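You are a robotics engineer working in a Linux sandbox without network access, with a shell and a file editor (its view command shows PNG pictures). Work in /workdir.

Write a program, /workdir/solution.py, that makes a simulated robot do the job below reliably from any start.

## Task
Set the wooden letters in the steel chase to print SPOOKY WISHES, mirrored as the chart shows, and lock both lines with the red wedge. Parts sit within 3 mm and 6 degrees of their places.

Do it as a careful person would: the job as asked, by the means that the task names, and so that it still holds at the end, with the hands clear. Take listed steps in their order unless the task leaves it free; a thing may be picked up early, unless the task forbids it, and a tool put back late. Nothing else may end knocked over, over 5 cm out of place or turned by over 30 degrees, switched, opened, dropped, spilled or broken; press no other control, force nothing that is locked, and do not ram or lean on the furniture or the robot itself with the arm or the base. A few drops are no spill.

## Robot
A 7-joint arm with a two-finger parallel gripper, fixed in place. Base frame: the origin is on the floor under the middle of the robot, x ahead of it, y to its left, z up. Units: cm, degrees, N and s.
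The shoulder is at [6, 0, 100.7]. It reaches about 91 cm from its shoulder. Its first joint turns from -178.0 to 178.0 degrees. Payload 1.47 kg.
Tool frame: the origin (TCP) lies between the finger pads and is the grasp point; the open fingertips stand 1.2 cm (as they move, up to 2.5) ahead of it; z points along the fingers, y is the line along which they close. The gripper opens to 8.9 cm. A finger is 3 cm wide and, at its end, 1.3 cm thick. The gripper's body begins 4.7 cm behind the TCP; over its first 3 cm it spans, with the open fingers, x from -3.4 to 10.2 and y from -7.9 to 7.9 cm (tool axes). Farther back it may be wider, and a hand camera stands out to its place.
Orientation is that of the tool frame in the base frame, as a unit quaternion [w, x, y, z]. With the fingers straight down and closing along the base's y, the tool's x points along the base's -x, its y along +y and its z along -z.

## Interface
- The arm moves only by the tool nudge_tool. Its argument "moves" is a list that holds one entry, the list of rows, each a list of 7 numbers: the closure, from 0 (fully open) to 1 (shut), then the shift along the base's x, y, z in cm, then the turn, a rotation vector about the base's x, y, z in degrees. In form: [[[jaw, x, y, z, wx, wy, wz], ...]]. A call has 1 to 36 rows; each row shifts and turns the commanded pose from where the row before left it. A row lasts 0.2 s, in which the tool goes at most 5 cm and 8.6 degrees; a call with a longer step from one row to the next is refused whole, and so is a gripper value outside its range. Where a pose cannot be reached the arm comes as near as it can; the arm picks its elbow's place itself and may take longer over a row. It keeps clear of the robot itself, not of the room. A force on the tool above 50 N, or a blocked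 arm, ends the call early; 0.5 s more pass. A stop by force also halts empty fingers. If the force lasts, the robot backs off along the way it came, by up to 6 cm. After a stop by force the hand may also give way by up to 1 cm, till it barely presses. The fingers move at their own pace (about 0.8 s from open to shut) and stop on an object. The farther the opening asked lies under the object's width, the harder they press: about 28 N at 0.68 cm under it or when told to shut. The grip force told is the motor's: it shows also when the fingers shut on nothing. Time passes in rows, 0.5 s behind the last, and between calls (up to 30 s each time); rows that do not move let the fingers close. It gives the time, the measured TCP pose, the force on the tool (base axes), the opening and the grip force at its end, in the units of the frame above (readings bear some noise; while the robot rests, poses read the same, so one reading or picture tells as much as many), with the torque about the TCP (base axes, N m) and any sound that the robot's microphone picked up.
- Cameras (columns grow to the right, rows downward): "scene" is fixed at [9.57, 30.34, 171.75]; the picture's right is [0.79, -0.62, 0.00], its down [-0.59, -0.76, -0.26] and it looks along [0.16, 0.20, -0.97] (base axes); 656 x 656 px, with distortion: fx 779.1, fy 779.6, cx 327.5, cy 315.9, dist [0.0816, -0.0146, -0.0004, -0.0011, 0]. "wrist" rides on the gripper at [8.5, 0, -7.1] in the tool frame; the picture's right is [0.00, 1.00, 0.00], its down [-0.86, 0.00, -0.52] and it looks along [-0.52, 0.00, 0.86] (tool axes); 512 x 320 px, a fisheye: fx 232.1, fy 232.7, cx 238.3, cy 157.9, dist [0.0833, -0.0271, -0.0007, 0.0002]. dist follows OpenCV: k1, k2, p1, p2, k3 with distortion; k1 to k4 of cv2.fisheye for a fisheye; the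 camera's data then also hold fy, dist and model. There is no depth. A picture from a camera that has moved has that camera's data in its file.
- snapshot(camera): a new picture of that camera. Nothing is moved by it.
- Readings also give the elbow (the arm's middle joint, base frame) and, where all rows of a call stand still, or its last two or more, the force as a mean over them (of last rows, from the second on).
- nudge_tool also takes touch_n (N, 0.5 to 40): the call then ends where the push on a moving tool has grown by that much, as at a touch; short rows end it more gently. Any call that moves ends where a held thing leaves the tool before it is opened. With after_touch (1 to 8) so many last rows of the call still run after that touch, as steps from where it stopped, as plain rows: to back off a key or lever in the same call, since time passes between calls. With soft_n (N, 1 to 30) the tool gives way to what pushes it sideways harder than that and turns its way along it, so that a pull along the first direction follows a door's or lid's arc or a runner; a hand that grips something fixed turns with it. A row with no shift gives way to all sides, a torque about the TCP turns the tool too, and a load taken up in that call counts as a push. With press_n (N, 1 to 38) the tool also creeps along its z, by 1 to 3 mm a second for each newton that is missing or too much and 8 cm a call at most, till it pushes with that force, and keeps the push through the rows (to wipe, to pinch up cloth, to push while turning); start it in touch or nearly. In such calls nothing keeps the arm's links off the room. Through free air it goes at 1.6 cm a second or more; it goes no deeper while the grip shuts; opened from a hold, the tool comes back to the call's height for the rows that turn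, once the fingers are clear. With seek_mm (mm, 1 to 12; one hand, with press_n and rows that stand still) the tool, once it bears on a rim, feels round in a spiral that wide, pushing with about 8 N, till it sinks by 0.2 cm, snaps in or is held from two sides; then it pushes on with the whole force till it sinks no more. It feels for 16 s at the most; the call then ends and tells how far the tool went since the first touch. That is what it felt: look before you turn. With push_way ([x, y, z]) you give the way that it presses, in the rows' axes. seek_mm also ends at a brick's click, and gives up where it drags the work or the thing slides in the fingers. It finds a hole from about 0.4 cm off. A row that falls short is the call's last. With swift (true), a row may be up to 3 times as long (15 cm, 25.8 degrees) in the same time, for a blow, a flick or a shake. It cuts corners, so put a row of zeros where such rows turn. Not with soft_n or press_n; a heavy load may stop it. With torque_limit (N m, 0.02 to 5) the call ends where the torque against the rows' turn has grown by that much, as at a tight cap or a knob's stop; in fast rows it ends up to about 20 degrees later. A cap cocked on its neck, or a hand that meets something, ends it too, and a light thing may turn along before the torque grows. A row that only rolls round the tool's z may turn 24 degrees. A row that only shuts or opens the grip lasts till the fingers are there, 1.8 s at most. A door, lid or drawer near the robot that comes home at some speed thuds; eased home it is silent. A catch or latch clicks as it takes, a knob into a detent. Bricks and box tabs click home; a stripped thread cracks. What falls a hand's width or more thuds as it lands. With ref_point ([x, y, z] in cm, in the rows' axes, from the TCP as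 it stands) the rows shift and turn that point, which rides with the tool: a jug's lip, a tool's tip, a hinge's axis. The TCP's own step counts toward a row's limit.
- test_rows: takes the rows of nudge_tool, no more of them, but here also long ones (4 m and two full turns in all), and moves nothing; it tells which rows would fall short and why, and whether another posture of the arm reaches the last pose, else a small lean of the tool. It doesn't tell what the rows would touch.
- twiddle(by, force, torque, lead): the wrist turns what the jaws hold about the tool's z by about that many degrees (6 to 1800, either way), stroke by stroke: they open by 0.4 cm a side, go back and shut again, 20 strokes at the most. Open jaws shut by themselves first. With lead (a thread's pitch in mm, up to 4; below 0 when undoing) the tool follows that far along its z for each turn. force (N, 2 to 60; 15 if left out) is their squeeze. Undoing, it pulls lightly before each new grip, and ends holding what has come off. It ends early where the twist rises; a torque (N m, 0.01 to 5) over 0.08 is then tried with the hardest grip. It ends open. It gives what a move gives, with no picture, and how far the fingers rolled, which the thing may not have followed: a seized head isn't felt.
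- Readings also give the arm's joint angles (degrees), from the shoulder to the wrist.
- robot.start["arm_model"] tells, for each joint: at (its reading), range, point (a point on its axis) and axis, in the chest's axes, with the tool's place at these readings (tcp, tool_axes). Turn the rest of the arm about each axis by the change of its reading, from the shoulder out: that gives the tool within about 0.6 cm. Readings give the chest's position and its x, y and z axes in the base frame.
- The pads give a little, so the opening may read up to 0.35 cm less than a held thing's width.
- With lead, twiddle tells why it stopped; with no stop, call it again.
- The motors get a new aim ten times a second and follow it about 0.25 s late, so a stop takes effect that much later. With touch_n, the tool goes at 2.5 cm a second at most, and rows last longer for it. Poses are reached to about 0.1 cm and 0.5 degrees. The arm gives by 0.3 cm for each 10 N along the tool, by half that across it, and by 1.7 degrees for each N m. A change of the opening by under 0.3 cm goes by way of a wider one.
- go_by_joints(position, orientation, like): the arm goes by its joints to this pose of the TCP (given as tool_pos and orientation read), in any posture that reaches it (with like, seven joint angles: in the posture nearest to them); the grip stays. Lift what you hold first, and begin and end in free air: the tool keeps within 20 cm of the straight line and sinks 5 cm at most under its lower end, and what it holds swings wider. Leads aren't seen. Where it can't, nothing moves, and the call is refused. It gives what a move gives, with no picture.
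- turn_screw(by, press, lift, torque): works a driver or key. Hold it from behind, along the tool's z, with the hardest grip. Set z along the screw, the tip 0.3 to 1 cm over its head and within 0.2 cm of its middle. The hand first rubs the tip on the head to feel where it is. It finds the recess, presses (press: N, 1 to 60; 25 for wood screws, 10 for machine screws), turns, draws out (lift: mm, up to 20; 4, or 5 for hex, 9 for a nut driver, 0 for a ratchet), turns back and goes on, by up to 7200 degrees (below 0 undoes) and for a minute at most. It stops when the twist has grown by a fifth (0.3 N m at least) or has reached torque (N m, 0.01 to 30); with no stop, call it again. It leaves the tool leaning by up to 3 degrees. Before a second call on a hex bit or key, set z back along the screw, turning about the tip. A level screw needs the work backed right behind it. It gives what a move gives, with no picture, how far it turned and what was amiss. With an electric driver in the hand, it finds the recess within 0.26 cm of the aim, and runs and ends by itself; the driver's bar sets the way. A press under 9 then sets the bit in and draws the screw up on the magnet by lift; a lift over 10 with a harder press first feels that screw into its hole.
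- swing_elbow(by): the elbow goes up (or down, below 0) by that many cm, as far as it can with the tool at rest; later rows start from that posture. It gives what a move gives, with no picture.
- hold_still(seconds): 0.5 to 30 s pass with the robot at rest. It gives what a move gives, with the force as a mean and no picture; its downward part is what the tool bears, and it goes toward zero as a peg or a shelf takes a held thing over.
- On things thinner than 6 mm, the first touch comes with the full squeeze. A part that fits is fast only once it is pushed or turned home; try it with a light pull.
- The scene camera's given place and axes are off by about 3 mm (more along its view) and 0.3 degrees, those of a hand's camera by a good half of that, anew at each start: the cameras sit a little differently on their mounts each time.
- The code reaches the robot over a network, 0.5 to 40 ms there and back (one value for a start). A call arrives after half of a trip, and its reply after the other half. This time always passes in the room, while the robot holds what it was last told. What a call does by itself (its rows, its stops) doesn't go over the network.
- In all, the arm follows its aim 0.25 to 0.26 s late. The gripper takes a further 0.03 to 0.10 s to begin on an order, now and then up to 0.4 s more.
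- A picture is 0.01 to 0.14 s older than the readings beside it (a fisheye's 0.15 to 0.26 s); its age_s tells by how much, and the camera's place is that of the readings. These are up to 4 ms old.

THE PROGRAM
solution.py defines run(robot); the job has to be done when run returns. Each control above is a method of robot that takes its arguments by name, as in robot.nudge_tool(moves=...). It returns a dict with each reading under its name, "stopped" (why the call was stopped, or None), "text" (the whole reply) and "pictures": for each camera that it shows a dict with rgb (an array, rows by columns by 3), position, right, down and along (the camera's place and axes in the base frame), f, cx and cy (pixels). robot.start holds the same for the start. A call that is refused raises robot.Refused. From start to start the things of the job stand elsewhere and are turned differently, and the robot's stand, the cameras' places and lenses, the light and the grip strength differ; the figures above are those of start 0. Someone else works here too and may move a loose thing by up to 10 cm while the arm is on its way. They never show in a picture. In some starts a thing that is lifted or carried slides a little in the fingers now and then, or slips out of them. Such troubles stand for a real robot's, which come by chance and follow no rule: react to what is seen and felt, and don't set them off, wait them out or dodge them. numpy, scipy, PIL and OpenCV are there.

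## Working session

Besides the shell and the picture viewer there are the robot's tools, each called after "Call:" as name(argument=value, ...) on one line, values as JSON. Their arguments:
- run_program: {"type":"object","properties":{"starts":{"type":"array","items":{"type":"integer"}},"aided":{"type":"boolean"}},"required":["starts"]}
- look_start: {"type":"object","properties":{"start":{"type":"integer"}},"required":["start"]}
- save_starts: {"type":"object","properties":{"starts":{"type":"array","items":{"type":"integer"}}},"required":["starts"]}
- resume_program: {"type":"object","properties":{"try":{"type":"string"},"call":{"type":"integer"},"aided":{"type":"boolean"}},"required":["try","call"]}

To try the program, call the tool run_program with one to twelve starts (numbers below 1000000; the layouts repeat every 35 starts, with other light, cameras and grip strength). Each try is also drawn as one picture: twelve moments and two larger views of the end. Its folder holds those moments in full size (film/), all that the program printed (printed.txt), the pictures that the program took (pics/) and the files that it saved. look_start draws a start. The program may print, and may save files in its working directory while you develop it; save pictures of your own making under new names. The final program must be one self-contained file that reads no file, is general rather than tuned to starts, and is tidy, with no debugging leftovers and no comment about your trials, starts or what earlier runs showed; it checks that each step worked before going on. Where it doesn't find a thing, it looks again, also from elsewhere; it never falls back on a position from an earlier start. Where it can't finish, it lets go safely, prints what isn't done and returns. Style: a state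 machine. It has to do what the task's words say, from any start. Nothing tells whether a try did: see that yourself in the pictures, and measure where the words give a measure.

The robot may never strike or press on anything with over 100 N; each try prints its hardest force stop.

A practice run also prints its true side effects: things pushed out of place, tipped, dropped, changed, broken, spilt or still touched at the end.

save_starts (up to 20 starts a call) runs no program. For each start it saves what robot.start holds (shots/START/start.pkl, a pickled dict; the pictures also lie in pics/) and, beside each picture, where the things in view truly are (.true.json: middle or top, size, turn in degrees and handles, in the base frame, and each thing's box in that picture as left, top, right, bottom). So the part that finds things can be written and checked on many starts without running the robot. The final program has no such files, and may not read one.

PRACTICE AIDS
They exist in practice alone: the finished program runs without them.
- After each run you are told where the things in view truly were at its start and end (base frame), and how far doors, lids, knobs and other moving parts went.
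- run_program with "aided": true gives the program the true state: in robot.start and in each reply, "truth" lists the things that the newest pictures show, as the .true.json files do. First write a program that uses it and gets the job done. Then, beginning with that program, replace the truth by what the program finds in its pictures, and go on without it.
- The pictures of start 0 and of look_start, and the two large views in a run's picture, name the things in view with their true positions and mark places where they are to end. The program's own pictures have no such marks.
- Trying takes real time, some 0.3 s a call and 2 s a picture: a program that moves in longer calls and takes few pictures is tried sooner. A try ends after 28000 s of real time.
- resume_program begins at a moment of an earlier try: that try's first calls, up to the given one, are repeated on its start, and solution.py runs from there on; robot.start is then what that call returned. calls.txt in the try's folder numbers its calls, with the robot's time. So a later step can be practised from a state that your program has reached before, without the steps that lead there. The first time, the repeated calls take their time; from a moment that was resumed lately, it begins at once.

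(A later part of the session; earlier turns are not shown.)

```bash
cd /workdir && cat src/a_geom.py src/b_things.py
```

```text
import functools
import heapq
import itertools
from collections import Counter
from dataclasses import dataclass

import cv2
import numpy as np
from scipy import ndimage, optimize
from scipy.spatial import ConvexHull
from scipy.spatial.transform import Rotation

# ---------------------------------------------------------------- geometry

X, Y, Z = np.eye(3)


def pose(p=(0, 0, 0), rotation=None):
    T = np.eye(4)
    T[:3, 3] = p
    if rotation is not None:
        T[:3, :3] = rotation
    return T


def spin(vector):
    """The turn by a rotation vector in degrees, as a pose."""
    return pose(rotation=Rotation.from_rotvec(np.radians(vector)).as_matrix())


def level(p, yaw):
    return pose(p) @ spin(Z * yaw)


def raised(T, by):
    return pose(Z * by) @ T


def inv(T):
    return pose(-T[:3, :3].T @ T[:3, 3], T[:3, :3].T)


def carry(T, points):
    return np.asarray(points, float) @ T[:3, :3].T + T[:3, 3]


def turn_of(T):
    return Rotation.from_matrix(T[:3, :3]).as_rotvec(degrees=True)


def yaw_of(T):
    """The heading of a pose whose y axis is about level."""
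    return np.degrees(np.arctan2(-T[0, 1], T[1, 1]))


def wrap(angle, period=360.0):
    return (angle + period / 2) % period - period / 2


def tilt_of(T):
    return np.degrees(np.arccos(np.clip(T[2, 2], -1, 1)))


def apart(A, B):
    """The distance and the angle between two poses."""
    return np.linalg.norm(A[:3, 3] - B[:3, 3]), np.linalg.norm(turn_of(inv(A) @ B))


def unit(v):
    return v / (np.linalg.norm(v, axis=-1, keepdims=True) + 1e-12)


def nearest_axis(direction):
    index = abs(direction).argmax()
    return np.eye(3)[index] * np.sign(direction[index])


def grid(xs, ys, z, step):
    """Level points that fill a rectangle, as rows by columns by 3."""
    axes = [(lo + hi) / 2 + step * (np.arange(n) - (n - 1) / 2)
            for lo, hi in (xs, ys) for n in [int((hi - lo) / step) + 1]]
    x, y = np.meshgrid(*axes)
    return np.stack([x, y, np.full_like(x, z)], -1)


def patch(xs, ys, z, step):
    return grid(xs, ys, z, step).reshape(-1, 3)


def read(image, pixels):
    """An image's values at these pixels; 0 outside it."""
    return ndimage.map_coordinates(image, [pixels[..., 1], pixels[..., 0]], output=np.float32, order=1)


class Solid:
    """A convex body of one material."""

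    def __init__(self, corners, material):
        hull = ConvexHull(corners)
        self.corners = hull.points[hull.vertices]
        self.planes = np.unique(hull.equations.round(6), axis=0)
        self.material = material

    def material_at(self, points):
        return self.material

    def entry(self, origin, rays):
        """How far each ray runs before it enters the body (inf: it misses)."""
        speed = rays @ self.planes[:, :3].T
        gap = self.planes[:, :3] @ origin + self.planes[:, 3]
        t = -gap / np.where(abs(speed) < 1e-9, 1e-9, speed)
        inward = speed <= -1e-9
        near = np.where(inward, t, -np.inf).max(-1)
        far = np.where(inward, np.inf, t).min(-1)
        return np.where((near < far) & (far > 0), near, np.inf)

    def surface(self, step):
        """Points about a step apart all over the body."""
        points = []
        for triangle in self.corners[ConvexHull(self.corners).simplices]:
            count = int(np.linalg.norm(triangle - np.roll(triangle, 1, 0), axis=1).max() / step * 1.5) + 1
            points += [np.array([i, j, count - i - j]) @ triangle / count
                       for i in range(count + 1) for j in range(count + 1 - i)]
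        cells = np.unique(np.floor(np.array(points) / step), axis=0, return_index=True)[1]
        return np.r_[self.corners, np.array(points)[cells]]

    def outline(self, eye, step):
        """Points on the silhouette seen from eye, and the outward direction at each."""
        middle = self.corners.mean(0)
        sight = unit(self.corners - eye)
        ahead = unit(sight.mean(0))
        side = unit(np.cross(ahead, np.eye(3)[abs(ahead).argmin()]))
        flat = sight @ np.c_[side, np.cross(ahead, side)] / np.maximum(sight @ ahead, 0.02)[:, None]
        ring = self.corners[cv2.convexHull(flat.astype(np.float32), returnPoints=False).ravel()]
        points, outward = [np.zeros((0, 3))], [np.zeros((0, 3))]
        for a, b in zip(ring, np.roll(ring, -1, 0)):
            count = int(np.linalg.norm(b - a) / step)
            if count:
                normal = unit(np.cross(b - a, a - eye))
                points.append(a + (b - a) * (np.arange(count)[:, None] + 0.5) / count)
                outward.append(np.tile(normal * np.sign(normal @ (a - middle)), (count, 1)))
        return np.concatenate(points), np.concatenate(outward)


def box(xs, ys, zs, material, bevel=0.0):
    corners = np.array(list(itertools.product(xs, ys, zs)), float)
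    if bevel:
        inward = bevel * np.sign(corners.mean(0) - corners)
        corners = np.concatenate([corners + inward * (1 - axis) for axis in np.eye(3)])
    return Solid(corners, material)


def placed(T, solids):
    return [(T, solid) for solid in solids]


def cast(scene, eye, targets):
    """The material and distance of the first solid on the way from eye through each target."""
    rays = unit(targets - eye)
    depth = np.full(len(rays), np.inf)
    material = np.full(len(rays), "", dtype="U8")
    for T, solid in scene:
        own_eye, own_rays = carry(inv(T), eye), rays @ T[:3, :3]
        t = solid.entry(own_eye, own_rays)
        first = t < depth
        material[first], depth[first] = solid.material_at(own_eye + own_rays[first] * t[first, None]), t[first]
    return material, depth


class Obstacles:
    """Placed solids on the bench, made ready for many questions of distance."""

    def __init__(self, scene):
        corners = [carry(T, solid.corners) for T, solid in scene]
        self.low = np.reshape([points.min(0) for points in corners], (-1, 3))
        self.high = np.reshape([points.max(0) for points in corners], (-1, 3))
        self.planes = [solid.planes @ inv(T) for T, solid in scene]

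    def distance(self, points, enough=1.5):
        """How far the points stay from the solids, up to enough; below 0 inside one."""
        near = ((self.low < points.max(0) + enough) & (self.high > points.min(0) - enough)).all(1)
        gaps = [(points @ self.planes[k][:, :3].T + self.planes[k][:, 3]).max(1).min() for k in np.flatnonzero(near)]
        return min([enough, *gaps])

    def clearance(self, points, enough=1.5):
        """The same, with the bench as one more solid."""
        return min(self.distance(points, enough), points[:, 2].min() - BENCH_HEIGHT)


# ---------------------------------------------------------------- the things on the bench

BENCH_HEIGHT = 75.0

# The chase's frame: x towards the closed end, y towards the upper line, z up from the mat.
BACK = 19.0  # behind this line the desk's own things stand
LINES = ((2.35, "SPOOKY"), (-2.35, "WISHES"))
HALF_LENGTH, HALF_WIDTH, WALL, BAR = 6.99, 3.8, 1.3, 0.9
BED, RIM = 0.5, 1.65
HOLDER_FLOOR = 0.4
WEDGE_PLACE = pose([-6.17, 0, BED])

# A block's frame: at the middle of its foot, x across the letter, y towards its head.
WIDTHS = dict(S=1.8, P=1.96, O=2.12, K=2.27, Y=2.03, W=3.1, I=1.33, H=2.37, E=1.89)
BODY, SHOULDER, TYPE_HIGH = 2.8, 2.15, 2.3
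WEDGE = "wedge"
EITHER_WAY = ("O", "I", "H", WEDGE)  # the same after half a turn

# The raised, mirrored letters as seen from above, in hundredths of a cm.
OUTLINES = {
    "S": "-68,98 -51,110 -26,117 2,118 33,115 55,103 69,81 75,51 71,17 55,-7 33,-22 8,-36 -2,-47 "
         "0,-58 9,-61 18,-56 22,-44 73,-44 73,-101 52,-111 27,-116 -1,-118 -31,-113 -56,-98 "
         "-72,-74 -77,-44 -71,-11 -53,13 -28,29 -3,40 4,49 1,58 -9,60 -18,56 -22,46 -68,46",
    "P": "83,116 83,68 70,68 70,-66 84,-66 84,-116 -16,-116 -16,-66 2,-66 2,-23 -32,-22 -57,-13 "
         "-76,6 -84,31 -84,62 -75,92 -56,110 -27,116 / 2,68 2,19 -7,20 -16,28 -18,45 -16,60 -8,67",
    "O": "25,116 58,107 81,82 90,35 90,-35 81,-82 58,-107 25,-116 -25,-116 -58,-107 -81,-82 "
         "-90,-35 -90,35 -81,82 -58,107 -25,116 / 8,63 16,48 16,-48 8,-63 -8,-63 -16,-48 -16,48 "
         "-8,63",
    "K": "-96,116 -6,116 -6,68 -14,68 21,29 21,68 8,68 8,116 98,116 98,67 85,67 85,-67 97,-67 "
         "97,-118 7,-118 7,-67 18,-67 18,-32 8,-32 -34,-118 -99,-118 -99,-67 -82,-65 -43,24 -84,68 "
         "-96,68",
    "Y": "-87,117 -18,117 -18,68 -22,68 -7,21 8,68 1,68 1,117 86,117 86,69 77,69 32,-37 32,-62 "
         "43,-62 43,-117 -43,-117 -43,-62 -31,-62 -31,-37 -74,69 -87,69",
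    "W": "-141,117 -65,117 -65,66 -69,66 -61,-6 -41,117 28,117 48,-6 59,66 50,66 50,117 140,117 "
         "140,66 128,66 93,-117 23,-117 -2,11 -26,-117 -96,-117 -131,66 -141,66",
    "I": "52,116 52,67 38,67 38,-67 52,-67 52,-116 -52,-116 -52,-67 -38,-67 -38,67 -52,67 -52,116",
    "H": "17,20 17,66 5,66 5,116 104,116 104,68 92,68 92,-68 104,-68 104,-116 5,-116 5,-69 17,-69 "
         "17,-19 -17,-19 -17,-69 -5,-69 -5,-116 -104,-116 -104,-68 -92,-68 -92,68 -104,68 -104,116 "
         "-5,116 -5,66 -17,66 -17,20",
    "E": "-79,116 79,116 79,68 67,68 67,-63 79,-63 79,-117 -79,-117 -79,-21 -26,-21 -26,-63 3,-63 "
         "3,-13 -18,-13 -18,21 3,21 3,69 -26,69 -26,27 -79,27",
}
GLYPHS = {letter: [np.array([pair.split(",") for pair in ring.split()], float) / 100
                   for ring in rings.split("/")] for letter, rings in OUTLINES.items()}
CANVAS = grid((-2.4, 2.4), (-2.4, 2.4), TYPE_HIGH, 0.04)


@functools.cache
def glyph_image(letter):
    """A letter's ink on CANVAS."""
    fine = np.zeros((4 * len(CANVAS),) * 2, np.uint8)
    rings = [np.int32(np.rint((ring - CANVAS[0, 0, :2]) * 100 + 1.5)) for ring in GLYPHS[letter]]
    return cv2.resize(np.float32(cv2.fillPoly(fine, rings, 1)), CANVAS.shape[:2], interpolation=cv2.INTER_AREA)


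class Block(Solid):
    """A wooden block with its letter on top."""

    def __init__(self, letter):
        half = WIDTHS[letter] / 2
        super().__init__(box((-half, half), (-BODY / 2, BODY / 2), (0, SHOULDER), "wood", 0.05).corners, "wood")
        self.letter = letter

    def material_at(self, points):
        inked = read(glyph_image(self.letter), (points - CANVAS[0, 0]) / 0.04) > 0.5
        return np.where(inked & (points[:, 2] > SHOULDER - 0.02), "ink", "wood")


def chase_shape():
    long, wide = HALF_LENGTH + WALL, HALF_WIDTH + WALL
    walls = [((-long, long), (side * HALF_WIDTH, side * wide)) for side in (-1, 1)]
    walls += [((side * HALF_LENGTH, side * long), (-wide, wide)) for side in (-1, 1)]
    walls.append(((-5.17, long), (-BAR, BAR)))
    bed = box((-long + 0.3, long - 0.3), (-wide + 0.3, wide - 0.3), (0, BED), "bed")
    return [bed] + [box(xs, ys, (0, RIM), "steel", 0.09) for xs, ys in walls]


def wedge_shape():
    """The wedge's frame: at the middle of its foot, x across it, y along it."""
    rings = ((0.31, 3.42, 0.0), (0.79, 3.7, 0.8), (0.79, 3.7, 2.2))
    body = [(i * x, j * y, z) for x, y, z in rings for i in (-1, 1) for j in (-1, 1)]
    return [Solid(body, "red"), box((-0.6, 0.6), (-1.8, 1.8), (2.2, 4.0), "red", 0.08)]


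SHAPES = {WEDGE: wedge_shape(), **{letter: [Block(letter)] for letter in WIDTHS}}
CHASE = chase_shape()
HOLDER = [box(xs, ys, (0, 1.7), "wood") for side in (-1, 1)
          for xs, ys in (((side * 0.95, side * 1.95), (-4.95, 4.95)), ((-1.95, 1.95), (side * 3.95, side * 4.95)))]
HOLDER.append(box((-1.5, 1.5), (-4.5, 4.5), (0, HOLDER_FLOOR), "wood"))

ON_CHART = ("card", "slate")
CHART_FACE = pose([0, -3.65, 0]) @ spin(X * 69)
CHART = [
    Solid([(x, y, z) for x in (-13, 13) for y, z in ((-3.65, 0), (2.6, 16.3), (3, 16.3), (4.5, 0))], "card"),
    Solid(carry(CHART_FACE, list(itertools.product((-10.68, 10.68), (1.4, 14.44), (0, 0.03)))), "slate"),
]


# ---------------------------------------------------------------- the hand (tool frame)

WIDEST, PAD, FINGER = 8.9, 1.5, 1.3
MOUNT = pose([8.48, 0, -7.05]) @ spin(Y * -31.1) @ spin(Z * 90)  # the hand camera's nominal place


def down(p, yaw, pitch=0.0):
    """A tool pose with the fingers down; a positive pitch raises the camera."""
    return level(p, yaw) @ spin(Y * 180) @ spin(Y * pitch)


def finger_tip(opening):
    """How far the tips stand ahead of the tool's origin: the fingers swing on links."""
    return np.sqrt(5.5 ** 2 - (opening / 2 - 0.92) ** 2) - 3.05


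def mirrored(half_width, profile, material):
    """A left and a right body with this profile in y and z."""
    return [Solid([(x, side * y, z) for x in (-half_width, half_width) for y, z in profile], material)
            for side in (-1, 1)]


def pad_shape(opening):
    """The fingers' pads as the hand camera sees them."""
    inner, tip = opening / 2, finger_tip(opening) - 0.05
    profile = ((0, 0.06), (0.2, 0), (0.74, 0), (0, 3.7), (0.92, 3.7))
    return mirrored(PAD - 0.05, [(inner + y, tip - back) for y, back in profile], "finger")


def plate_shape(opening):
    """The plates that the pads are screwed to."""
    inner, tip = opening / 2, finger_tip(opening)
    return mirrored(1.15, list(itertools.product((inner + 0.3, inner + 1.6), (tip - 4, tip - 1.25))), "link")


def link_shape(opening):
    """What carries the fingers, as far as the hand camera sees it."""
    inner, tip = opening / 2, finger_tip(opening)
    moving = ((inner - 0.3, tip - 3.3), (inner + 2.0, tip - 3.3), (inner + 3.7, tip - 5.6), (inner - 0.3, -5))
    outer = ((5.2, -9.0), (8.4, -7.4), (8.4, -6.0), (7.6, -4.4), (6.5, -4.4))
    return [box((-2.6, 2.6), (-5.3, 5.3), (-9, -4.4), "link")] + mirrored(1.8, moving, "link") + mirrored(1.0, outer, "link")


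@functools.cache
def hand_shape(opening):
    return pad_shape(opening) + plate_shape(opening) + link_shape(opening)


@functools.cache
def wrist_points():
    """Points on the gripper's body, the camera with its bracket, and the wrist."""
    barrel = [(5 * np.cos(a), 5 * np.sin(a), z) for a in np.radians(range(0, 360, 30)) for z in (-12, -30)]
    solids = [box((-3.5, 3.5), (-5.3, 5.3), (-12, -6), "link"), box((-5.4, -3), (-3, 3), (-12.5, -7.5), "link"),
              box((6.8, 10.2), (-1.5, 1.5), (-9.2, -5.3), "link"), box((3, 8), (-1, 1), (-12, -7.5), "link")]
    return np.concatenate([solid.surface(1.2) for solid in solids] + [Solid(barrel, "link").surface(2.0)])


@functools.cache
def hand_points(tenths):
    """Points on the fingers and on the rest of the hand, at an opening in tenths of a cm."""
    opening = tenths / 10
    inner, tip = opening / 2, finger_tip(opening)
    bulk = mirrored(PAD, list(itertools.product((inner, inner + FINGER), (tip - 3.3, tip))), "finger")
    fingers = np.concatenate([solid.surface(0.3) for solid in bulk + plate_shape(opening)])
    links = np.concatenate([solid.surface(1.0) for solid in link_shape(opening)])
    return fingers[fingers[:, 2] > tip - 3], np.r_[links, wrist_points()]


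def hand_at(T, opening):
    return [carry(T, points) for points in hand_points(round(opening * 10))]
```

```bash
cd /workdir && cat src/e_arm.py src/f_bench.py
```

```text
# ---------------------------------------------------------------- the arm

ARM_ROOT = np.array([6.0, 0.0, 100.7])
WRIST_BACK, WRIST_REACH, ROLL_LIMIT = 24.7, 71.4, 157.0


class Trouble(Exception):
    """A step did not go as planned."""


def wrist_of(T):
    return carry(T, -Z * WRIST_BACK) - ARM_ROOT


def bearing_of(offset):
    return np.degrees(np.arctan2(offset[1], offset[0]))


def roll_of(T):
    """About where the last joint stands at a tool pose, with the elbow up."""
    forearm = (unit(wrist_of(T) * [1, 1, 0]) - 0.25 * Z) @ T[:3, :3]
    return -bearing_of(forearm)


def strain(T):
    """What a tool pose costs the arm: 0 with ease, infinite out of reach."""
    stretch, roll = np.linalg.norm(wrist_of(T)), abs(roll_of(T))
    if stretch > WRIST_REACH or roll > ROLL_LIMIT:
        return np.inf
    return 0.8 * ramp(stretch, WRIST_REACH - 2, WRIST_REACH) + 0.6 * ramp(roll, 125, ROLL_LIMIT)


def swing_between(A, B):
    """The turn about the vertical from one tool pose to another, the way round that the last joint allows."""
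    way = roll_of(A) - roll_of(B) + wrap(bearing_of(wrist_of(B)) - bearing_of(wrist_of(A)))
    return way + wrap(yaw_of(B) - yaw_of(A) - way)


def leg(A, B, step, turn_step=8.0):
    """Poses from A (left out) to B in a straight line."""
    swing = swing_between(A, B)
    lean, shift = turn_of(inv(A) @ spin(-Z * swing) @ B), B[:3, 3] - A[:3, 3]
    count = int(max(np.linalg.norm(shift) / step, (abs(swing) + np.linalg.norm(lean)) / turn_step)) + 1
    return [level(A[:3, 3] + share * shift, share * swing) @ pose(rotation=A[:3, :3]) @ spin(share * lean)
            for share in np.arange(1, count + 1) / count]


class Arm:
    """The robot, with the pose that it is told (aim) and the one that it reports (tool)."""

    def __init__(self, robot):
        self.robot = robot
        self.note(robot.start)
        self.take_over()
        self.jaw = max(0.0, 1 - self.opening / WIDEST)
        self.mount_errors = []

    def note(self, reply):
        w, *vector = reply["orientation"]
        self.tool = pose(reply["tool_pos"], Rotation.from_quat([*vector, w]).as_matrix())
        self.opening, self.joints = reply["opening"], reply["joint angles"]
        self.force = np.array(reply.get("mean force", reply["ft_force"]))

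    def take_over(self):
        """Aims from where the tool is; doubt is how much of the next miss at rest goes into the aim."""
        self.aim, self.doubt = self.tool, 0.8

    def rows(self, poses):
        return [[self.jaw, *(B[:3, 3] - A[:3, 3]).tolist(), *turn_of(B @ inv(A)).tolist()]
                for A, B in zip([self.aim] + poses, poses)]

    def can_reach(self, stops):
        poses = [T for A, B in zip([self.aim] + stops, stops) for T in leg(A, B, 40, 60)]
        return "would fall short" not in self.robot.test_rows(moves=[self.rows(poses[:36])])

    def follow(self, poses, **guard):
        """Runs through the poses; tells whether the tool got to the last one."""
        for first in range(0, len(poses), 36):
            batch = poses[first:first + 36]
            reply = self.robot.nudge_tool(moves=[self.rows(batch)], **guard)
            self.note(reply)
            if reply["stopped"] or "out of reach" in reply["text"]:
                self.take_over()
                return False
            self.aim = batch[-1]
        return True

    def move(self, *stops, step=4.0, rest=2):
        """Goes through free air, halting briefly at each stop."""
        poses = [T for A, B in zip((self.aim, *stops), stops) if max(apart(A, B)) > 0.01
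                 for T in leg(A, B, step) + [B]]
        if not self.follow(poses + [stops[-1]] * rest):
            raise Trouble("the arm was stopped on its way")
        if rest:
            miss = inv(self.aim) @ self.tool
            self.aim = self.aim @ pose(self.doubt * miss[:3, 3]) @ spin(self.doubt * turn_of(miss))
            self.doubt = max(0.15, self.doubt / 2)

    def feel(self, goal, touch, step=0.2):
        """Goes slowly to the goal or till it touches; gives how far short it ends."""
        way = unit(goal[:3, 3] - self.aim[:3, 3])
        self.follow(leg(self.aim, goal, step), touch_n=touch)
        return (goal[:3, 3] - self.tool[:3, 3]) @ way

    def seek(self):
        """Feels round on a rim for the opening, and presses down into it."""
        self.note(self.robot.nudge_tool(moves=[self.rows([self.aim])], press_n=8, seek_mm=4, push_way=[0, 0, -1]))
        self.take_over()

    def grip(self, opening):
        self.jaw = float(np.clip(1 - opening / WIDEST, 0, 1))
        self.follow([self.aim])

    def elbow_up(self, T):
        """Goes by the joints to a pose high over the bench, in the posture that roll_of counts on."""
        x, y, z, w = Rotation.from_matrix(T[:3, :3]).as_quat().tolist()
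        like = [float(bearing_of(wrist_of(T))), -15, 0, 115, 0, 60, float(roll_of(T))]
        self.note(self.robot.go_by_joints(position=T[:3, 3].tolist(), orientation=[w, x, y, z], like=like))
        self.take_over()

    def look(self, empty=True):
        """A view from the hand camera. The first ones with empty fingers tell how the camera really sits."""
        picture = self.robot.snapshot(camera="wrist")["pictures"]["wrist"]
        tool = pose((self.tool + camera_of(picture) @ inv(MOUNT))[:3, 3] / 2, self.tool[:3, :3])
        view = View(picture, tool @ MOUNT, tool, self.opening)
        if empty and len(self.mount_errors) < 12:
            hand, view.hand = view.hand, [(T, solid) for T, solid in view.hand if solid.material != "finger"]
            seen, share = fit([view], tool, pad_shape(self.opening), (0.3, 0.3, 0.3, 0, 0, 0), axes=tool,
                              reaches=(7, 5, 3, 2))
            view.hand = hand
            if share > 0.55:
                self.mount_errors.append((inv(seen) @ tool)[:3, 3])
        if self.mount_errors:
            view.camera = tool @ pose(np.median(self.mount_errors, 0)) @ MOUNT
        return view


# ---------------------------------------------------------------- what is known of the bench

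@dataclass(eq=False)
class Part:
    name: str
    pose: np.ndarray
    trust: float = 0.0
    handled: bool = False

    @property
    def middle(self):
        return carry(self.pose, middle_of(self.name))

    @property
    def upright(self):
        return tilt_of(self.pose) < 5

    @property
    def on_mat(self):
        return self.upright and self.pose[2, 3] < BENCH_HEIGHT + 0.2


class Bench:
    """Where the fixtures and the parts are, as far as the pictures have shown."""

    def __init__(self):
        self.chase = self.chart = self.holder = None
        self.loose, self.lines, self.wedge = [], ([], []), None
        self.disturbed = False  # since something went wrong, a part may lie on another thing or lean on it

    def fixtures(self):
        return [(T, solid) for T, solids in ((self.chase, CHASE), (self.chart, CHART), (self.holder, HOLDER))
                if T is not None for solid in solids]

    def set_parts(self):
        return self.lines[0] + self.lines[1] + [self.wedge] * (self.wedge is not None)

    def scene(self, *without):
        return self.fixtures() + [(part.pose, solid) for part in self.loose + self.set_parts() if part not in without
                                  for solid in SHAPES[part.name]]

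    def local(self, points):
        return carry(inv(self.chase), points)

    def intrusion(self, points):
        """How far these points reach in among the desk's own things, which are taller farther back."""
        _, back, height = self.local(points).T
        return max(0.0, np.max(back - BACK - 5 * ramp(height, 10.5, 11.5) - 20 * ramp(height, 32, 36)))

    def wanted(self):
        """The parts that can go in next, each with its line."""
        letters = [(word[len(done)], line) for line, ((_, word), done) in enumerate(zip(LINES, self.lines))
                   if len(done) < len(word)]
        return letters or ([] if self.wedge else [(WEDGE, None)])

    def missing(self):
        """The names of the parts that are still needed and not known."""
        needed = Counter("".join(word[len(done):] for (_, word), done in zip(LINES, self.lines)))
        needed[WEDGE] = self.wedge is None
        return list((needed - Counter(part.name for part in self.loose)).elements())

    def line_end(self, line):
        """How far along the chase a line is still free."""
        if not self.lines[line]:
            return HALF_LENGTH
        last = self.lines[line][-1]
        return self.local(last.pose[:3, 3])[0] - WIDTHS[last.name] / 2

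    def slack(self, line):
        """The sum of the gaps in a line."""
        return HALF_LENGTH - sum(WIDTHS[part.name] for part in self.lines[line]) - self.line_end(line)

    def shows(self, view, part):
        """Whether a part would lie open and near enough in this view."""
        top = part.middle + Z * 0.8
        offset = view.eye - top
        open_ = view.sample(view.clear(placed(self.chart, CHART)), top + patch((-1, 1), (-1, 1), 0, 1.0))
        return open_.mean() > 0.85 and np.linalg.norm(offset) < 40 and unit(offset)[2] > 0.5

    def absorb(self, view):
        """Brings the loose parts up to date with a view."""
        for part in [part for part in self.loose if self.shows(view, part)]:
            silhouette = view.cover(placed(part.pose, SHAPES[part.name])) & view.clear()
            if (view.colours[colour_of(part.name)] + view.colours["ink"])[silhouette].mean() < 0.25:
                self.loose.remove(part)
        for score, letter, T in find_letters(view, view.clear(placed(self.chart, CHART))):
            found = Part(letter, T, score - 0.004 * np.linalg.norm(view.eye - T[:3, 3]))
            rivals = [part for part in self.loose if part.on_mat and np.linalg.norm(part.middle - found.middle) < 1.5]
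            if self.disturbed:
                possible = Obstacles(self.scene(*rivals)).distance(carry(T, points_of(letter))) > 0.8
            else:
                possible = Obstacles(self.fixtures()).distance(carry(T, 0.6 * points_of(letter) + 0.3 * Z)) > 0
            better = all(found.trust > min(part.trust, 0.82) for part in rivals)
            if possible and better and self.local(found.middle)[1] < BACK + 8:
                if not rivals:
                    self.loose.append(found)
                for part in rivals[:1]:
                    part.name, part.pose, part.trust = found.name, found.pose, found.trust
                self.loose = [part for part in self.loose if part not in rivals[1:]]

    def set(self, part, line):
        self.loose.remove(part)
        if line is None:
            self.wedge = part
        else:
            self.lines[line].append(part)

    def unset(self, part):
        """Forgets a part that is not in its place; what was set after it has to come out again."""
        later = [self.wedge] * (self.wedge not in (None, part))
        for parts in self.lines:
            if part in parts:
                later += parts[parts.index(part) + 1:]
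                del parts[parts.index(part):]
        self.loose, self.wedge = [other for other in self.loose + later if other is not part], None

    def strays(self, views, colour):
        """The spots near the mat where these views show an unknown thing of this colour."""
        spots = []
        for view in reversed(views):
            for spot in stray_spots(view, colour, self.scene()):
                x, y, _ = self.local(spot)
                if -30 < x < 48 and -10 < y < BACK + 4 and all(np.linalg.norm(spot - other) > 3 for other in spots):
                    spots.append(spot)
        return spots
```

```bash
cd /workdir && cat src/f_plan.py
```

```text
# ---------------------------------------------------------------- planning

PITCHES = (0, 10, -10, 20, -20, 30, -30, 60)
DEPTHS = (0.95, 0.55, 1.4)  # of the fingertips under the top of what they grip
RELEASE = 0.4  # how far the fingers open to let go
HOVER = 2.8  # above a place in the chase: clear of the letters that stand in it
APPROACH = 3.0  # above a grasp


@dataclass
class Grasp:
    tool: np.ndarray  # in the part's frame
    width: float
    cost: float = 0.0

    @property
    def crosswise(self):
        """Whether the fingers close across the letter, so that one stands between it and the letter before."""
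        return abs(self.tool[0, 1]) > 0.7


@dataclass
class Plan:
    """One part's way from where it lies to a goal: in the chase, or on the mat for a better grasp."""
    part: Part
    grasp: Grasp
    pick: np.ndarray
    goal: np.ndarray
    line: object = None
    final: bool = False
    opening: float = 0.0


@functools.cache
def grasps_on(name, up, by_corners):
    """The ways to grip a block, or the wedge's handle, from the side that is up: by faces or by corners."""
    corners, up, grasps = SHAPES[name][-1].corners, np.array(up), []
    first, second = [axis * np.ptp(corners, axis=0) for axis in (X, Y, Z) if not axis @ up]
    ways = (first + second, first - second) if by_corners else (first, second)
    for across in [sign * unit(way) for way in ways if name != WEDGE or not way[2] for sign in (1, -1)]:
        frame = pose((corners.min(0) + corners.max(0)) / 2, np.column_stack([np.cross(across, up), across, up]))
        side, half, top = carry(inv(frame), corners).max(0)
        side = 0.5 if by_corners else side
        pad = np.array([(x, 0, finger_tip(2 * half) - back)
                        for x in np.linspace(-PAD, PAD, 30) for back in np.arange(0, 3, 0.1)])
        for pitch, depth in itertools.product(PITCHES, DEPTHS):
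            x, _, z = carry(down([0, 0, 0], 0, pitch), pad).T
            height = top - depth - z.min()
            x = x[abs(z + height) < top]
            flush = (side - 0.1 - x.max(), 0.1 - side - x.min())
            for offset in (*flush, *(shift - x.mean() for shift in (0, -0.5, 0.5, -1.0, 1.0))):
                held = (x + offset)[abs(x + offset) < side]
                if len(held) > 30:
                    cost = abs(pitch) * (0.02 if pitch > 0 else 0.03) + 100 / len(held) + 0.6 * abs(held.mean())
                    grasps.append(Grasp(frame @ down([offset, 0, height], 0, pitch), 2 * half, cost))
    return grasps


def grasps_of(part, by_corners=False):
    return grasps_on(part.name, tuple(nearest_axis(part.pose[2, :3])), by_corners)


def cheapest(options, extra, accept):
    """The accepted option of least cost; extra(option) adds to its given cost and is worked out on need."""
    queue = [(cost, index, False, option) for index, (cost, option) in enumerate(options) if np.isfinite(cost)]
    heapq.heapify(queue)
    while queue:
        cost, index, complete, option = heapq.heappop(queue)
        if complete and accept(option):
            return option
        if not complete and np.isfinite(cost := cost + extra(option)):
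            heapq.heappush(queue, (cost, index, True, option))
    return None


class Planner:
    """Chooses grasps, goals, viewpoints and routes that the arm reaches and that keep the hand clear."""

    def __init__(self, arm, bench):
        self.arm, self.bench = arm, bench
        self.verdicts, self.failed = {}, []

    def reachable(self, *stops):
        """Asks the robot, once for all poses that are much alike."""
        key = tuple(np.rint(np.concatenate([np.r_[T[:3, 3] / 3, T[:3, :3].ravel() * 8] for T in (self.arm.aim, *stops)])))
        if key not in self.verdicts:
            self.verdicts[key] = self.arm.can_reach(list(stops))
        return self.verdicts[key]

    def crowding(self, obstacles, T, opening, roomy=0.0):
        """What it costs that the hand stands so near other things; infinite where it would touch one."""
        fingers, body = hand_at(T, opening)
        near = obstacles.clearance(fingers)
        if near < 0.08:
            return np.inf
        far = obstacles.clearance(body)
        if far < 0.3:
            return np.inf
        return 4 * max(0.0, roomy - near) + 2 * max(0.0, 0.8 - far) + 0.5 * self.bench.intrusion(body)

    def entry(self, name, line, grasp):
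        """Where a part so held goes down into the chase, how far the fingers jut out before it, and the room left."""
        if name == WEDGE:
            return self.bench.chase @ WEDGE_PLACE, 0.0, np.inf
        half, end, jut = WIDTHS[name] / 2, self.bench.line_end(line), 0.0
        if self.bench.lines[line]:
            fingers = hand_at(grasp.tool, grasp.width)[0]
            jut = fingers[fingers[:, 2] < TYPE_HIGH, 0].max(initial=half) - half
        room = end - jut - 2 * half + HALF_LENGTH
        return self.bench.chase @ pose([end - jut - min(0.35, room / 2) - half, LINES[line][0], BED]), jut, room

    def pick_cost(self, plan, obstacles):
        """What the grasp costs where the part lies; sets how far the fingers open for it."""
        width = plan.grasp.width
        costs = {spare: self.crowding(obstacles, plan.pick, width + spare, 0.4) + 0.5 * (1.4 - spare)
                 for spare in (1.4, 0.7)}
        plan.opening = width + min(costs, key=costs.get)
        blocked = obstacles.clearance(hand_at(plan.pick, width)[0]) < 0.08
        tried = sum(np.all(np.array(apart(plan.pick, T)) < (1.5, 12)) for T in self.failed)
        return np.inf if blocked else min(costs.values()) + 2.0 * tried

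    def choose(self, part, options, held=False):
        """The best of these plans for a part; one that is held already only has to get to its goal."""
        scene = self.bench.scene(part)
        own = lambda T: placed(T, SHAPES[part.name][:-1])
        at_pick = Obstacles(scene + own(part.pose))
        at_goal = Obstacles(scene)

        def extra(plan):
            opening = plan.grasp.width + RELEASE * (not (plan.final and plan.grasp.crosswise))
            cost = self.crowding(at_goal, raised(plan.goal @ plan.grasp.tool, 0.1), opening)
            return cost if held or not np.isfinite(cost) else cost + self.pick_cost(plan, at_pick)

        def accept(plan):
            there = [] if held else [raised(plan.pick, APPROACH), plan.pick, raised(plan.pick, APPROACH)]
            return self.reachable(*there, raised(plan.goal @ plan.grasp.tool, HOVER), plan.goal @ plan.grasp.tool)

        def effort(plan):
            distance, angle = apart(self.arm.aim, raised(plan.pick, APPROACH))
            ready = held or (distance < 2.5 and angle < 25)
            return plan.grasp.cost + strain(plan.pick) + strain(plan.goal @ plan.grasp.tool) + 0.7 * (not ready)

        return cheapest([(cost + effort(plan), plan) for cost, plan in options], extra, accept)

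    def into_chase(self, part, line, choosy):
        """A plan that sets an upright part in its place; if choosy, only with a firm grasp and room to spare."""
        options = []
        for grasp in grasps_of(part) if part.upright else []:
            for turn in (0, 180) if part.name in EITHER_WAY else (0,):
                turned = Grasp(spin(Z * turn) @ grasp.tool, grasp.width, grasp.cost)
                goal, jut, room = self.entry(part.name, line, turned)
                delicate = room < 0.8 or grasp.crosswise and grasp.cost > 0.9
                if room > 0.2 and not (choosy and delicate):
                    cost = min(4 * jut, 1.5) + 0.5 * grasp.crosswise + 2 * delicate
                    options.append((cost, Plan(part, turned, part.pose @ grasp.tool, goal, line, True)))
        return self.choose(part, options)

    def free_spots(self, part, count=3):
        """Roomy places on the mat, within easy reach and not far from the part."""
        spots = carry(self.bench.chase, patch((11, 33), (-4, 11), 0, 1.5))
        others, needed = Obstacles(self.bench.scene(part)), 6.0 if part.name == WEDGE else 4.5
        room = np.array([others.distance(spot[None] + Z, needed) for spot in spots])
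        stretch = np.linalg.norm((spots - ARM_ROOT)[:, :2], axis=1)
        cost = needed - room + 0.3 * np.maximum(abs(stretch - 53) - 7, 0) + 0.02 * np.linalg.norm(spots - part.middle, axis=1)
        cost += sum(2 * (np.linalg.norm(spots - T[:3, 3], axis=1) < 4) for T in self.failed)
        cost[room < needed - 2.3] = np.inf
        chosen = []
        while len(chosen) < count and np.isfinite(cost.min()):
            chosen.append((cost.min(), spots[cost.argmin()]))
            cost[np.linalg.norm(spots - chosen[-1][1], axis=1) < 4] = np.inf
        return chosen

    def onto_mat(self, part, line=None, held=None, righting=False, by_corners=False):
        """A plan that puts a part down in the open; righting turns it a quarter towards standing upright."""
        spots, options = self.free_spots(part), []
        up = nearest_axis(part.pose[2, :3])
        for grasp in [held] if held else grasps_of(part, by_corners):
            across = nearest_axis(grasp.tool[:3, 1])
            ups = [side for side in (np.cross(across, up), np.cross(up, across)) if side[2] > up[2]] if righting else [up]
            for top, (cost, spot), heading in itertools.product(ups, spots, (180, 135, 225, 90, 270)):
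                if (top @ grasp.tool[:3, 2]) < -0.45:
                    turn = pose(rotation=np.array([np.cross(across, top), across, top]))
                    goal = lying(part.name, spin(Z * (bearing_of(spot - ARM_ROOT) + heading)) @ turn, spot)
                    swing = abs(wrap(yaw_of(goal @ grasp.tool) - yaw_of(part.pose @ grasp.tool)))
                    options.append((cost + swing / 400 + abs(heading - 180) / 200,
                                    Plan(part, grasp, part.pose @ grasp.tool, goal, line)))
        return self.choose(part, options, held is not None)

    def push(self, part):
        """The tool's pose behind a letter in the chase, to push it along with shut fingers; or None."""
        obstacles, options = Obstacles(self.bench.scene(part)), []
        for grasp in grasps_of(part):
            fingers = hand_at(grasp.tool, 0)[0]
            lead = fingers[fingers[:, 2] < TYPE_HIGH, 0].max(initial=-np.inf)
            if np.isfinite(lead):
                T = part.pose @ pose([-WIDTHS[part.name] / 2 - lead - 0.4, 0, 0.1]) @ grasp.tool
                options.append((grasp.cost + strain(T) + apart(T, self.arm.aim)[1] / 100, T))
        ahead = pose(self.bench.chase[:3, 0] * 2)
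        return cheapest(options, lambda T: self.crowding(obstacles, T, 0) + self.crowding(obstacles, ahead @ T, 0),
                        lambda T: self.reachable(raised(T, HOVER), T, ahead @ T))

    def viewpoint(self, point, distance, unlike=()):
        """A tool pose whose camera has a point in plain sight, from another side than the eyes in unlike; or None."""
        obstacles, options = Obstacles(self.bench.scene()), []
        for turn, pitch in itertools.product(range(0, 360, 30), (22, 8, -8, 35)):
            T = down([0, 0, 0], yaw_of(self.bench.chase) + turn, pitch)
            sight = T[:3, :3] @ unit(Z - 0.4 * X)
            T[:3, 3] = point - distance * sight - T[:3, :3] @ MOUNT[:3, 3]
            cost = strain(T) + abs(swing_between(self.arm.aim, T)) / 150 + abs(pitch - 22) / 25
            cost += sum(8 * max(0.0, 0.8 - np.linalg.norm(unit(point - eye) - sight)) for eye in unlike)
            options.append((cost, T))

        def extra(T):
            fingers, body = hand_at(T, self.arm.opening)
            eye = carry(T, MOUNT[:3, 3])
            hidden = cast(placed(self.bench.chart, CHART), eye, point[None])[1][0] < distance
            tight = min(obstacles.clearance(fingers), obstacles.clearance(body)) < 1.5
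            return np.inf if hidden or tight else self.bench.intrusion(body)

        return cheapest(options, extra, self.reachable)

    def route(self, goal, part=None, grasp=None):
        """The stops on a short, clear way from where the tool is to the goal, with the part that it holds."""
        start, obstacles = self.arm.aim, Obstacles(self.bench.scene(part))
        load = [] if grasp is None else [carry(inv(grasp.tool), points_of(part.name))]
        along, back = self.bench.chase[:3, :2].T

        def room(T):
            groups = hand_at(T, self.arm.opening) + [carry(T, points) for points in load]
            return min(obstacles.clearance(points) for points in groups), self.bench.intrusion(groups[1])

        ends, known = [(T, *room(T)) for T in (start, goal)], {}

        def free(T, ease):
            """The hand keeps a cm off everything, or nearly as much as at an end of the way near that end."""
            near, intrusion = room(T)
            needed, allowed = 1.0, 0.0
            for end, near_there, intrusion_there in ends:
                away = ease * np.dot(apart(T, end), (1, 0.15))
                needed, allowed = min(needed, near_there + away), max(allowed, intrusion_there + min(0, 1 - 2 * away))
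            return near > needed - 0.08 and intrusion < allowed + 0.2

        def clear(A, B, ease):
            key = (A.tobytes(), B.tobytes(), ease)
            if key not in known:
                known[key] = all(free(T, ease) for T in leg(A, B, 1.2, 6)[::-1])
            return known[key]

        def asides(T):
            return [pose(shift) @ T for shift in (0 * X, 8 * along, -back * max(0.0, self.bench.local(T[:3, 3])[1] + 3))]

        ways = []
        for lift, A, B in itertools.product((0, 1.2, 2.5, 5, 9, 14, 20), asides(start), asides(goal)):
            high = [raised(T, max(start[2, 3], goal[2, 3]) + lift - T[2, 3]) for T in (start, A, B, goal)]
            ways += [[*high, goal], [A, *high[1:3], B, goal]]
        ways.sort(key=lambda stops: sum(apart(A, B)[0] for A, B in zip([start] + stops, stops)))
        for ease, stops in itertools.product((0.15, 0.03), ways):
            if all(clear(A, B, ease) for A, B in zip([start] + stops, stops)) and self.reachable(*stops):
                return stops
        raise Trouble("there is no clear way for the hand")
```

```bash
cd /workdir && cat src/g_job.py
```

```text
# ---------------------------------------------------------------- the job

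# Places in the chase's frame to look at: the usual ones, then those for a part that is still missing.
STATIONS = ((17, 10), (33, 12), (34, -1), (18, -1))
FAR_STATIONS = ((0, 0), (-15, 0), (10, 17), (26, 18), (41, 16), (42, 2), (26, 4), (-24, 8))
MOST_STEPS, MOST_TROUBLES = 700, 30


class Job:
    """The state machine: each state does one step, checks it and returns the next state."""

    def __init__(self, robot):
        self.robot, self.arm, self.bench = robot, Arm(robot), Bench()
        self.planner = Planner(self.arm, self.bench)
        self.views, self.leads, self.plan = [], [], None
        self.holding, self.done = False, False
        self.tries, self.searches, self.pushes = 0, 0, 0

    def run(self):
        state, troubles = self.locate, 0
        for _ in range(MOST_STEPS):
            try:
                state = state()
            except (Trouble, self.robot.Refused) as trouble:
                print(f"{state.__name__}: {trouble}")
                troubles += 1
                state = self.recover if troubles < MOST_TROUBLES else None
            if state is None:
                break
        self.retire()

    # ------------------------------------------------------------ shared steps

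    def travel(self, goal):
        load = (self.plan.part, self.plan.grasp) if self.holding else ()
        self.arm.move(*self.planner.route(goal, *load))

    def look(self):
        view = self.arm.look()
        self.bench.absorb(view)
        self.views = self.views[-11:] + [view]
        return view

    def look_at(self, point, distance, unlike=()):
        """A new view of a point, or None if the hand can't get one."""
        viewpoint = self.planner.viewpoint(point, distance, unlike)
        if viewpoint is None:
            return None
        self.travel(viewpoint)
        return self.look()

    def still_holds(self):
        return abs(self.arm.opening - self.plan.grasp.width) < 0.4

    def assert_held(self):
        if not self.still_holds():
            raise Trouble(f"{self.plan.part.name} has left the fingers")

    def identify(self, colour, spot):
        """Looks at an unknown thing from several sides and notes it if it is one of the missing parts."""
        views = []
        for _ in range(3):
            view = self.look_at(spot, 21, [spot + Z * 21] + [view.eye for view in views])
            views += [view] if view else []
            spots = [other for other in self.bench.strays(views, colour) if np.linalg.norm(other - spot) < 4]
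            names = {name for name in self.bench.missing() if colour_of(name) == colour}
            if not spots or not names:
                return
            spot = np.mean(spots, 0)
        likeness, T, name = max(((*find_loose(views, name, spot, self.bench.scene()), name) for name in names),
                                key=lambda result: result[0])
        part = Part(name, T)
        if likeness > 0.4 and (self.bench.disturbed or part.on_mat or name == WEDGE):
            self.bench.loose.append(part)

    # ------------------------------------------------------------ finding things

    def locate(self):
        """Finds the chase and the chart from high above."""
        picture = self.robot.snapshot(camera="scene")["pictures"]["scene"]
        mat = find_mat([View(picture, camera_of(picture))])
        bearings = [bearing_of((self.arm.tool if mat is None else mat)[:3, 3] - ARM_ROOT), 75, 40, 5, -30, -65]
        for count, bearing in enumerate(bearings):
            outlook = level(ARM_ROOT, bearing) @ down([40, 0, 6], 180, 28)
            (self.arm.move if count else self.arm.elbow_up)(outlook)
            views = [self.arm.look()]
            mat = find_mat(views)
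            chase = None if mat is None else find_chase(views, mat)
            for x, y in () if chase is None else ((-1, -5), (-9, -8), (7, -8)):
                self.arm.move(chase @ down([x, y, 25], 270, 25))
                views.append(self.arm.look())
                chart = find_chart(views[-1:], chase)
                if chart is not None and (closer := find_chase(views[-1:], chase)) is not None:
                    self.bench.chase, self.bench.chart = closer, chart
                    return self.survey
        print("the chase and its chart were not found")
        return None

    def survey(self):
        """Reads the letters on the mat and finds the wedge's holder."""
        for x, y in STATIONS:
            self.look_at(carry(self.bench.chase, [x, y, 1]), 27)
        self.bench.holder = find_holder(self.views, self.bench.chase, placed(self.bench.chart, CHART))
        return self.search

    def search(self):
        """Looks for missing parts: where one was lost, at unknown things, then all over the bench."""
        for point in self.leads:
            self.look_at(point, 24)
        self.leads, examined = [], []
        for station in (None, *FAR_STATIONS, *STATIONS):
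            if station and self.bench.missing():
                self.look_at(carry(self.bench.chase, [*station, 1]), 25)
            for colour in ("red", "wood"):
                for spot in self.bench.strays(self.views, colour):
                    sought = any(colour_of(name) == colour for name in self.bench.missing())
                    if sought and all(np.linalg.norm(spot - other) > 2.5 for other in examined):
                        examined.append(spot)
                        self.identify(colour, spot)
        self.searches = self.searches + 1 if self.bench.missing() else 0
        return self.choose

    # ------------------------------------------------------------ fetching a part

    def plan_for(self, part, line):
        """Straight into the chase if that can be done; else upright, or to a better place, on the mat."""
        wanted = (part.name, line) in self.bench.wanted()
        return (wanted and self.planner.into_chase(part, line, choosy=not part.handled)
                or tilt_of(part.pose) > 45 and self.planner.onto_mat(part, line, righting=True)
                or self.planner.onto_mat(part, line) or self.planner.onto_mat(part, line, by_corners=True))

    def choose(self):
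        """Picks the next part and the way to move it."""
        wanted = dict(self.bench.wanted())
        if not wanted:
            self.done = True
            return None
        if self.bench.missing() and self.searches < 2:
            return self.search
        on_chase = [part for part in self.bench.loose if np.all(abs(self.bench.local(part.middle)[:2]) < (8.3, 5.1))]
        parts = on_chase or [part for part in self.bench.loose if part.name in wanted]
        parts.sort(key=lambda part: (part.name != WEDGE, wanted.get(part.name) or 0,
                                     np.linalg.norm(part.middle - self.arm.aim[:3, 3])))
        neighbours = [other for part in parts for other in self.bench.loose
                      if other is not part and np.linalg.norm(other.middle - part.middle) < 6]
        for part in parts + neighbours:
            self.plan = self.plan_for(part, wanted.get(part.name))
            if self.plan:
                self.tries = 0
                return self.approach
        print(f"no way was found to fetch {' or '.join(wanted)}")
        return None

    def confirm(self, view, part):
        """Whether a close view shows the part where it is thought to be; corrects its pose and name."""
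        others = self.bench.scene(part)
        if part.name != WEDGE and part.upright:
            score, name, T = read_block(view, part.pose)
            legible = score > (0.74 if name == part.name else 0.82)
            if legible:
                part.name, part.pose = name, T
            return legible
        part.pose = fit([view], part.pose, SHAPES[part.name], (0.3, 0.3, 0, 0, 0, 3), others, part.name)[0]
        return Sight([view], part.name, part.middle, others).likeness(part.pose) > 0.3

    def approach(self):
        """Goes over the part and makes sure, from close by, what it is and where."""
        part, name = self.plan.part, self.plan.part.name
        self.arm.grip(self.plan.opening)
        self.travel(raised(self.plan.pick, APPROACH))
        view = self.look()
        if part not in self.bench.loose or not self.confirm(view, part):
            raise Trouble(f"{name} is not where it was seen")
        self.plan = part.name == name and self.plan_for(part, self.plan.line)
        if not self.plan:
            return self.choose
        distance, angle = apart(self.arm.aim, raised(self.plan.pick, APPROACH))
        self.tries += 1
        return self.grasp if distance < 2.5 and angle < 25 or self.tries > 3 else self.approach

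    def grasp(self):
        plan = self.plan
        if abs(self.arm.opening - plan.opening) > 0.25:
            self.arm.grip(plan.opening)
        self.travel(raised(plan.pick, APPROACH))
        if self.arm.feel(plan.pick, 5, 0.35) > 0.3:
            raise Trouble(f"the fingers met something on the way down to {plan.part.name}")
        self.arm.grip(plan.grasp.width - 0.8)
        if not self.still_holds():
            self.arm.grip(plan.opening)
            raise Trouble(f"the fingers did not close on {plan.part.name}")
        self.holding, self.tries = True, 0
        self.arm.move(raised(self.arm.aim, APPROACH), step=1.0, rest=0)
        return self.bring

    def bring(self):
        self.travel(raised(self.plan.goal @ self.plan.grasp.tool, HOVER))
        self.assert_held()
        return self.insert if self.plan.final else self.set_down

    def put_aside(self):
        """Takes a part that doesn't go in to the mat, for a new grasp."""
        plan = self.planner.onto_mat(self.plan.part, self.plan.line, held=self.plan.grasp)
        if plan is None:
            raise Trouble(f"no place was found to put {self.plan.part.name} down")
        self.plan = plan
        return self.bring

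    # ------------------------------------------------------------ setting it

    def refit_chase(self, view):
        """Moves the chase, with what is set in it, to where this view shows it."""
        bench = self.bench
        T, share = fit([view], bench.chase, CHASE, (0.25, 0.25, 0, 0, 0, 0.3),
                       [item for item in bench.scene() if item[1] not in CHASE])
        if share > 0.4:
            for part in bench.set_parts():
                part.pose = T @ inv(bench.chase) @ part.pose
            bench.chase = T

    def insert(self):
        """Aims anew at the part's place and lowers it into the chase by feel."""
        plan, part, arm = self.plan, self.plan.part, self.arm
        view = arm.look(empty=False)
        part.pose = view.tool @ inv(plan.grasp.tool)
        self.refit_chase(view)
        plan.goal = self.planner.entry(part.name, plan.line, plan.grasp)[0]
        seat = plan.goal @ plan.grasp.tool
        arm.move(raised(seat, HOVER), step=0.6, rest=0)
        short = arm.feel(raised(seat, 0.1), 3)
        if 0.55 < short < RIM and part.name != WEDGE:
            arm.seek()
            short = arm.tool[2, 3] - seat[2, 3] - 0.1
        elif short < 0.8 and part.name == WEDGE:
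            short = arm.feel(raised(arm.aim, seat[2, 3] - arm.aim[2, 3] - 0.9), 20, 0.1) - 0.7
        self.assert_held()
        if short < 0.55:
            return self.release if part.name == WEDGE else self.slide
        arm.move(raised(arm.aim, seat[2, 3] + HOVER - arm.aim[2, 3]), step=0.6)
        self.tries += 1
        return self.insert if self.tries < 2 else self.put_aside

    def slide(self):
        """Slides a letter up to the one before it; with a finger between the two, away from it."""
        plan, arm, bench = self.plan, self.arm, self.bench
        front = bench.local((arm.tool @ inv(plan.grasp.tool))[:3, 3])[0] + WIDTHS[plan.part.name] / 2
        way = bench.line_end(plan.line) + bench.slack(plan.line) - front + 0.5
        if plan.grasp.crosswise and bench.lines[plan.line]:
            way = -0.4
        arm.feel(pose(bench.chase[:3, 0] * way) @ arm.aim, 4, 0.12)
        return self.release

    def set_down(self):
        rest = self.plan.goal @ self.plan.grasp.tool
        self.arm.move(raised(rest, HOVER), step=0.6, rest=0)
        if self.arm.feel(raised(rest, -0.1), 4) > 0.8:
            raise Trouble(f"{self.plan.part.name} met something on its way down")
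        return self.release

    def release(self):
        plan, part = self.plan, self.plan.part
        shift = (self.arm.tool @ inv(plan.grasp.tool))[:3, 3] - plan.goal[:3, 3]
        along = self.bench.chase[:3, 0]
        part.pose = pose(along * (shift @ along) if plan.final else shift * [1, 1, 0]) @ plan.goal
        part.trust, part.handled = 0.0, True
        self.arm.grip(plan.grasp.width + RELEASE)
        self.holding, self.pushes, self.views = False, 0, []
        if plan.final:
            self.bench.set(part, plan.line)
        self.arm.move(raised(self.arm.aim, APPROACH), step=0.8)
        return self.check if plan.final else self.choose

    def seated(self, view, part):
        """Whether this view shows a set part standing square in its place; notes where a letter is in its line."""
        bench = self.bench
        if part.name == WEDGE:
            T, share = fit([view], part.pose, SHAPES[WEDGE], (0.2, 0.2, 0.2, 0, 0, 2), bench.scene(part))
            distance, angle = apart(T, bench.chase @ WEDGE_PLACE)
            return share > 0.5 and distance < 0.4 and angle < 5
        T, score = match_letter(view, part.name, part.pose, -0.05)
        place = bench.chase @ pose([bench.local(T[:3, 3])[0], LINES[part in bench.lines[1]][0], BED])
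        seen = score > 0.75 and np.all(np.array(apart(T, place)) < (0.25, 8))
        if seen:
            part.pose = place
        return seen

    def check(self):
        """Makes sure that the part and its neighbour stand in their places; towards the end, that all do."""
        bench, line = self.bench, self.plan.line
        complete = all(name == WEDGE for name, _ in bench.wanted())
        unseen, eyes = bench.set_parts() if complete else bench.lines[line][-2:], []
        for count in range(4):
            if unseen:
                point = np.mean([part.middle for part in unseen], 0)
                view = self.look_at(point, 21, eyes[1:]) if count else self.arm.look()
                if view:
                    self.refit_chase(view)
                    unseen = [part for part in unseen if not self.seated(view, part)]
                    eyes.append(view.eye)
        for part in unseen:
            bench.unset(part)
            self.leads.append(part.middle)
        if unseen:
            raise Trouble(f"not seen in place: {' '.join(part.name for part in unseen)}")
        gaps = bench.wedge is None and max(map(bench.slack, (0, 1))) > 0.22
        return self.close_gap if gaps and self.pushes < 3 else self.choose

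    def close_gap(self):
        """Pushes a line together with the shut fingers."""
        line = max((0, 1), key=self.bench.slack)
        part, slack, along = self.bench.lines[line][-1], self.bench.slack(line), self.bench.chase[:3, 0]
        self.pushes += 1
        self.arm.grip(0)
        behind = self.planner.push(part)
        if behind is None:
            return self.choose
        self.travel(raised(behind, HOVER))
        if self.arm.feel(behind, 4, 0.35) < 0.3:
            short = self.arm.feel(pose(along * (slack + 1.0)) @ behind, 5, 0.15)
            part.pose = pose(along * np.clip(slack + 0.6 - short, 0, slack)) @ part.pose
            self.arm.move(pose(-along * 0.3) @ self.arm.aim, rest=0)
        self.arm.move(raised(self.arm.aim, HOVER), step=0.8, rest=0)
        self.arm.grip(5.0)
        return self.check

    # ------------------------------------------------------------ trouble and the end

    def recover(self):
        """After trouble: goes on with a part that is still held, or lifts the hand and looks for the part anew."""
        bench, arm, plan = self.bench, self.arm, self.plan
        if bench.chase is None:
            return self.locate
        bench.disturbed = True
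        self.planner.verdicts.clear()
        if self.holding and self.still_holds():
            self.planner.failed.append(plan.goal)
            self.tries += 1
            arm.move(raised(arm.aim, 2), step=0.8)
            return self.bring if self.tries < 2 and plan.final else self.put_aside
        if plan and plan.part in bench.loose:
            bench.loose.remove(plan.part)
            self.leads.append(np.r_[arm.tool[:2, 3], BENCH_HEIGHT + 1] if self.holding else plan.part.middle)
            self.planner.failed += [] if self.holding else [plan.pick]
        self.holding, self.plan, self.views, self.searches = False, None, [], 0
        if arm.aim[2, 3] < BENCH_HEIGHT + 10:
            arm.move(raised(arm.aim, APPROACH), step=0.8)
        return self.choose

    def retire(self):
        """Puts down what is held, takes the hand clear and says what is left undone."""
        arm = self.arm
        try:
            if self.holding:
                arm.feel(raised(arm.aim, BENCH_HEIGHT - arm.aim[2, 3]), 4, 0.3)
                arm.grip(arm.opening + RELEASE)
            arm.move(raised(arm.aim, max(0.0, BENCH_HEIGHT + 18 - arm.aim[2, 3])), step=2.0)
        except (Trouble, self.robot.Refused) as trouble:
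            print(f"retire: {trouble}")
        if self.done:
            print("SPOOKY WISHES is set and locked.")
        else:
            lines = " / ".join("".join(part.name for part in parts) or "-" for parts in self.bench.lines)
            print(f"Not finished. Set so far: {lines}; the wedge is {'in' if self.bench.wedge else 'not in'}.")


def run(robot):
    Job(robot).run()
```

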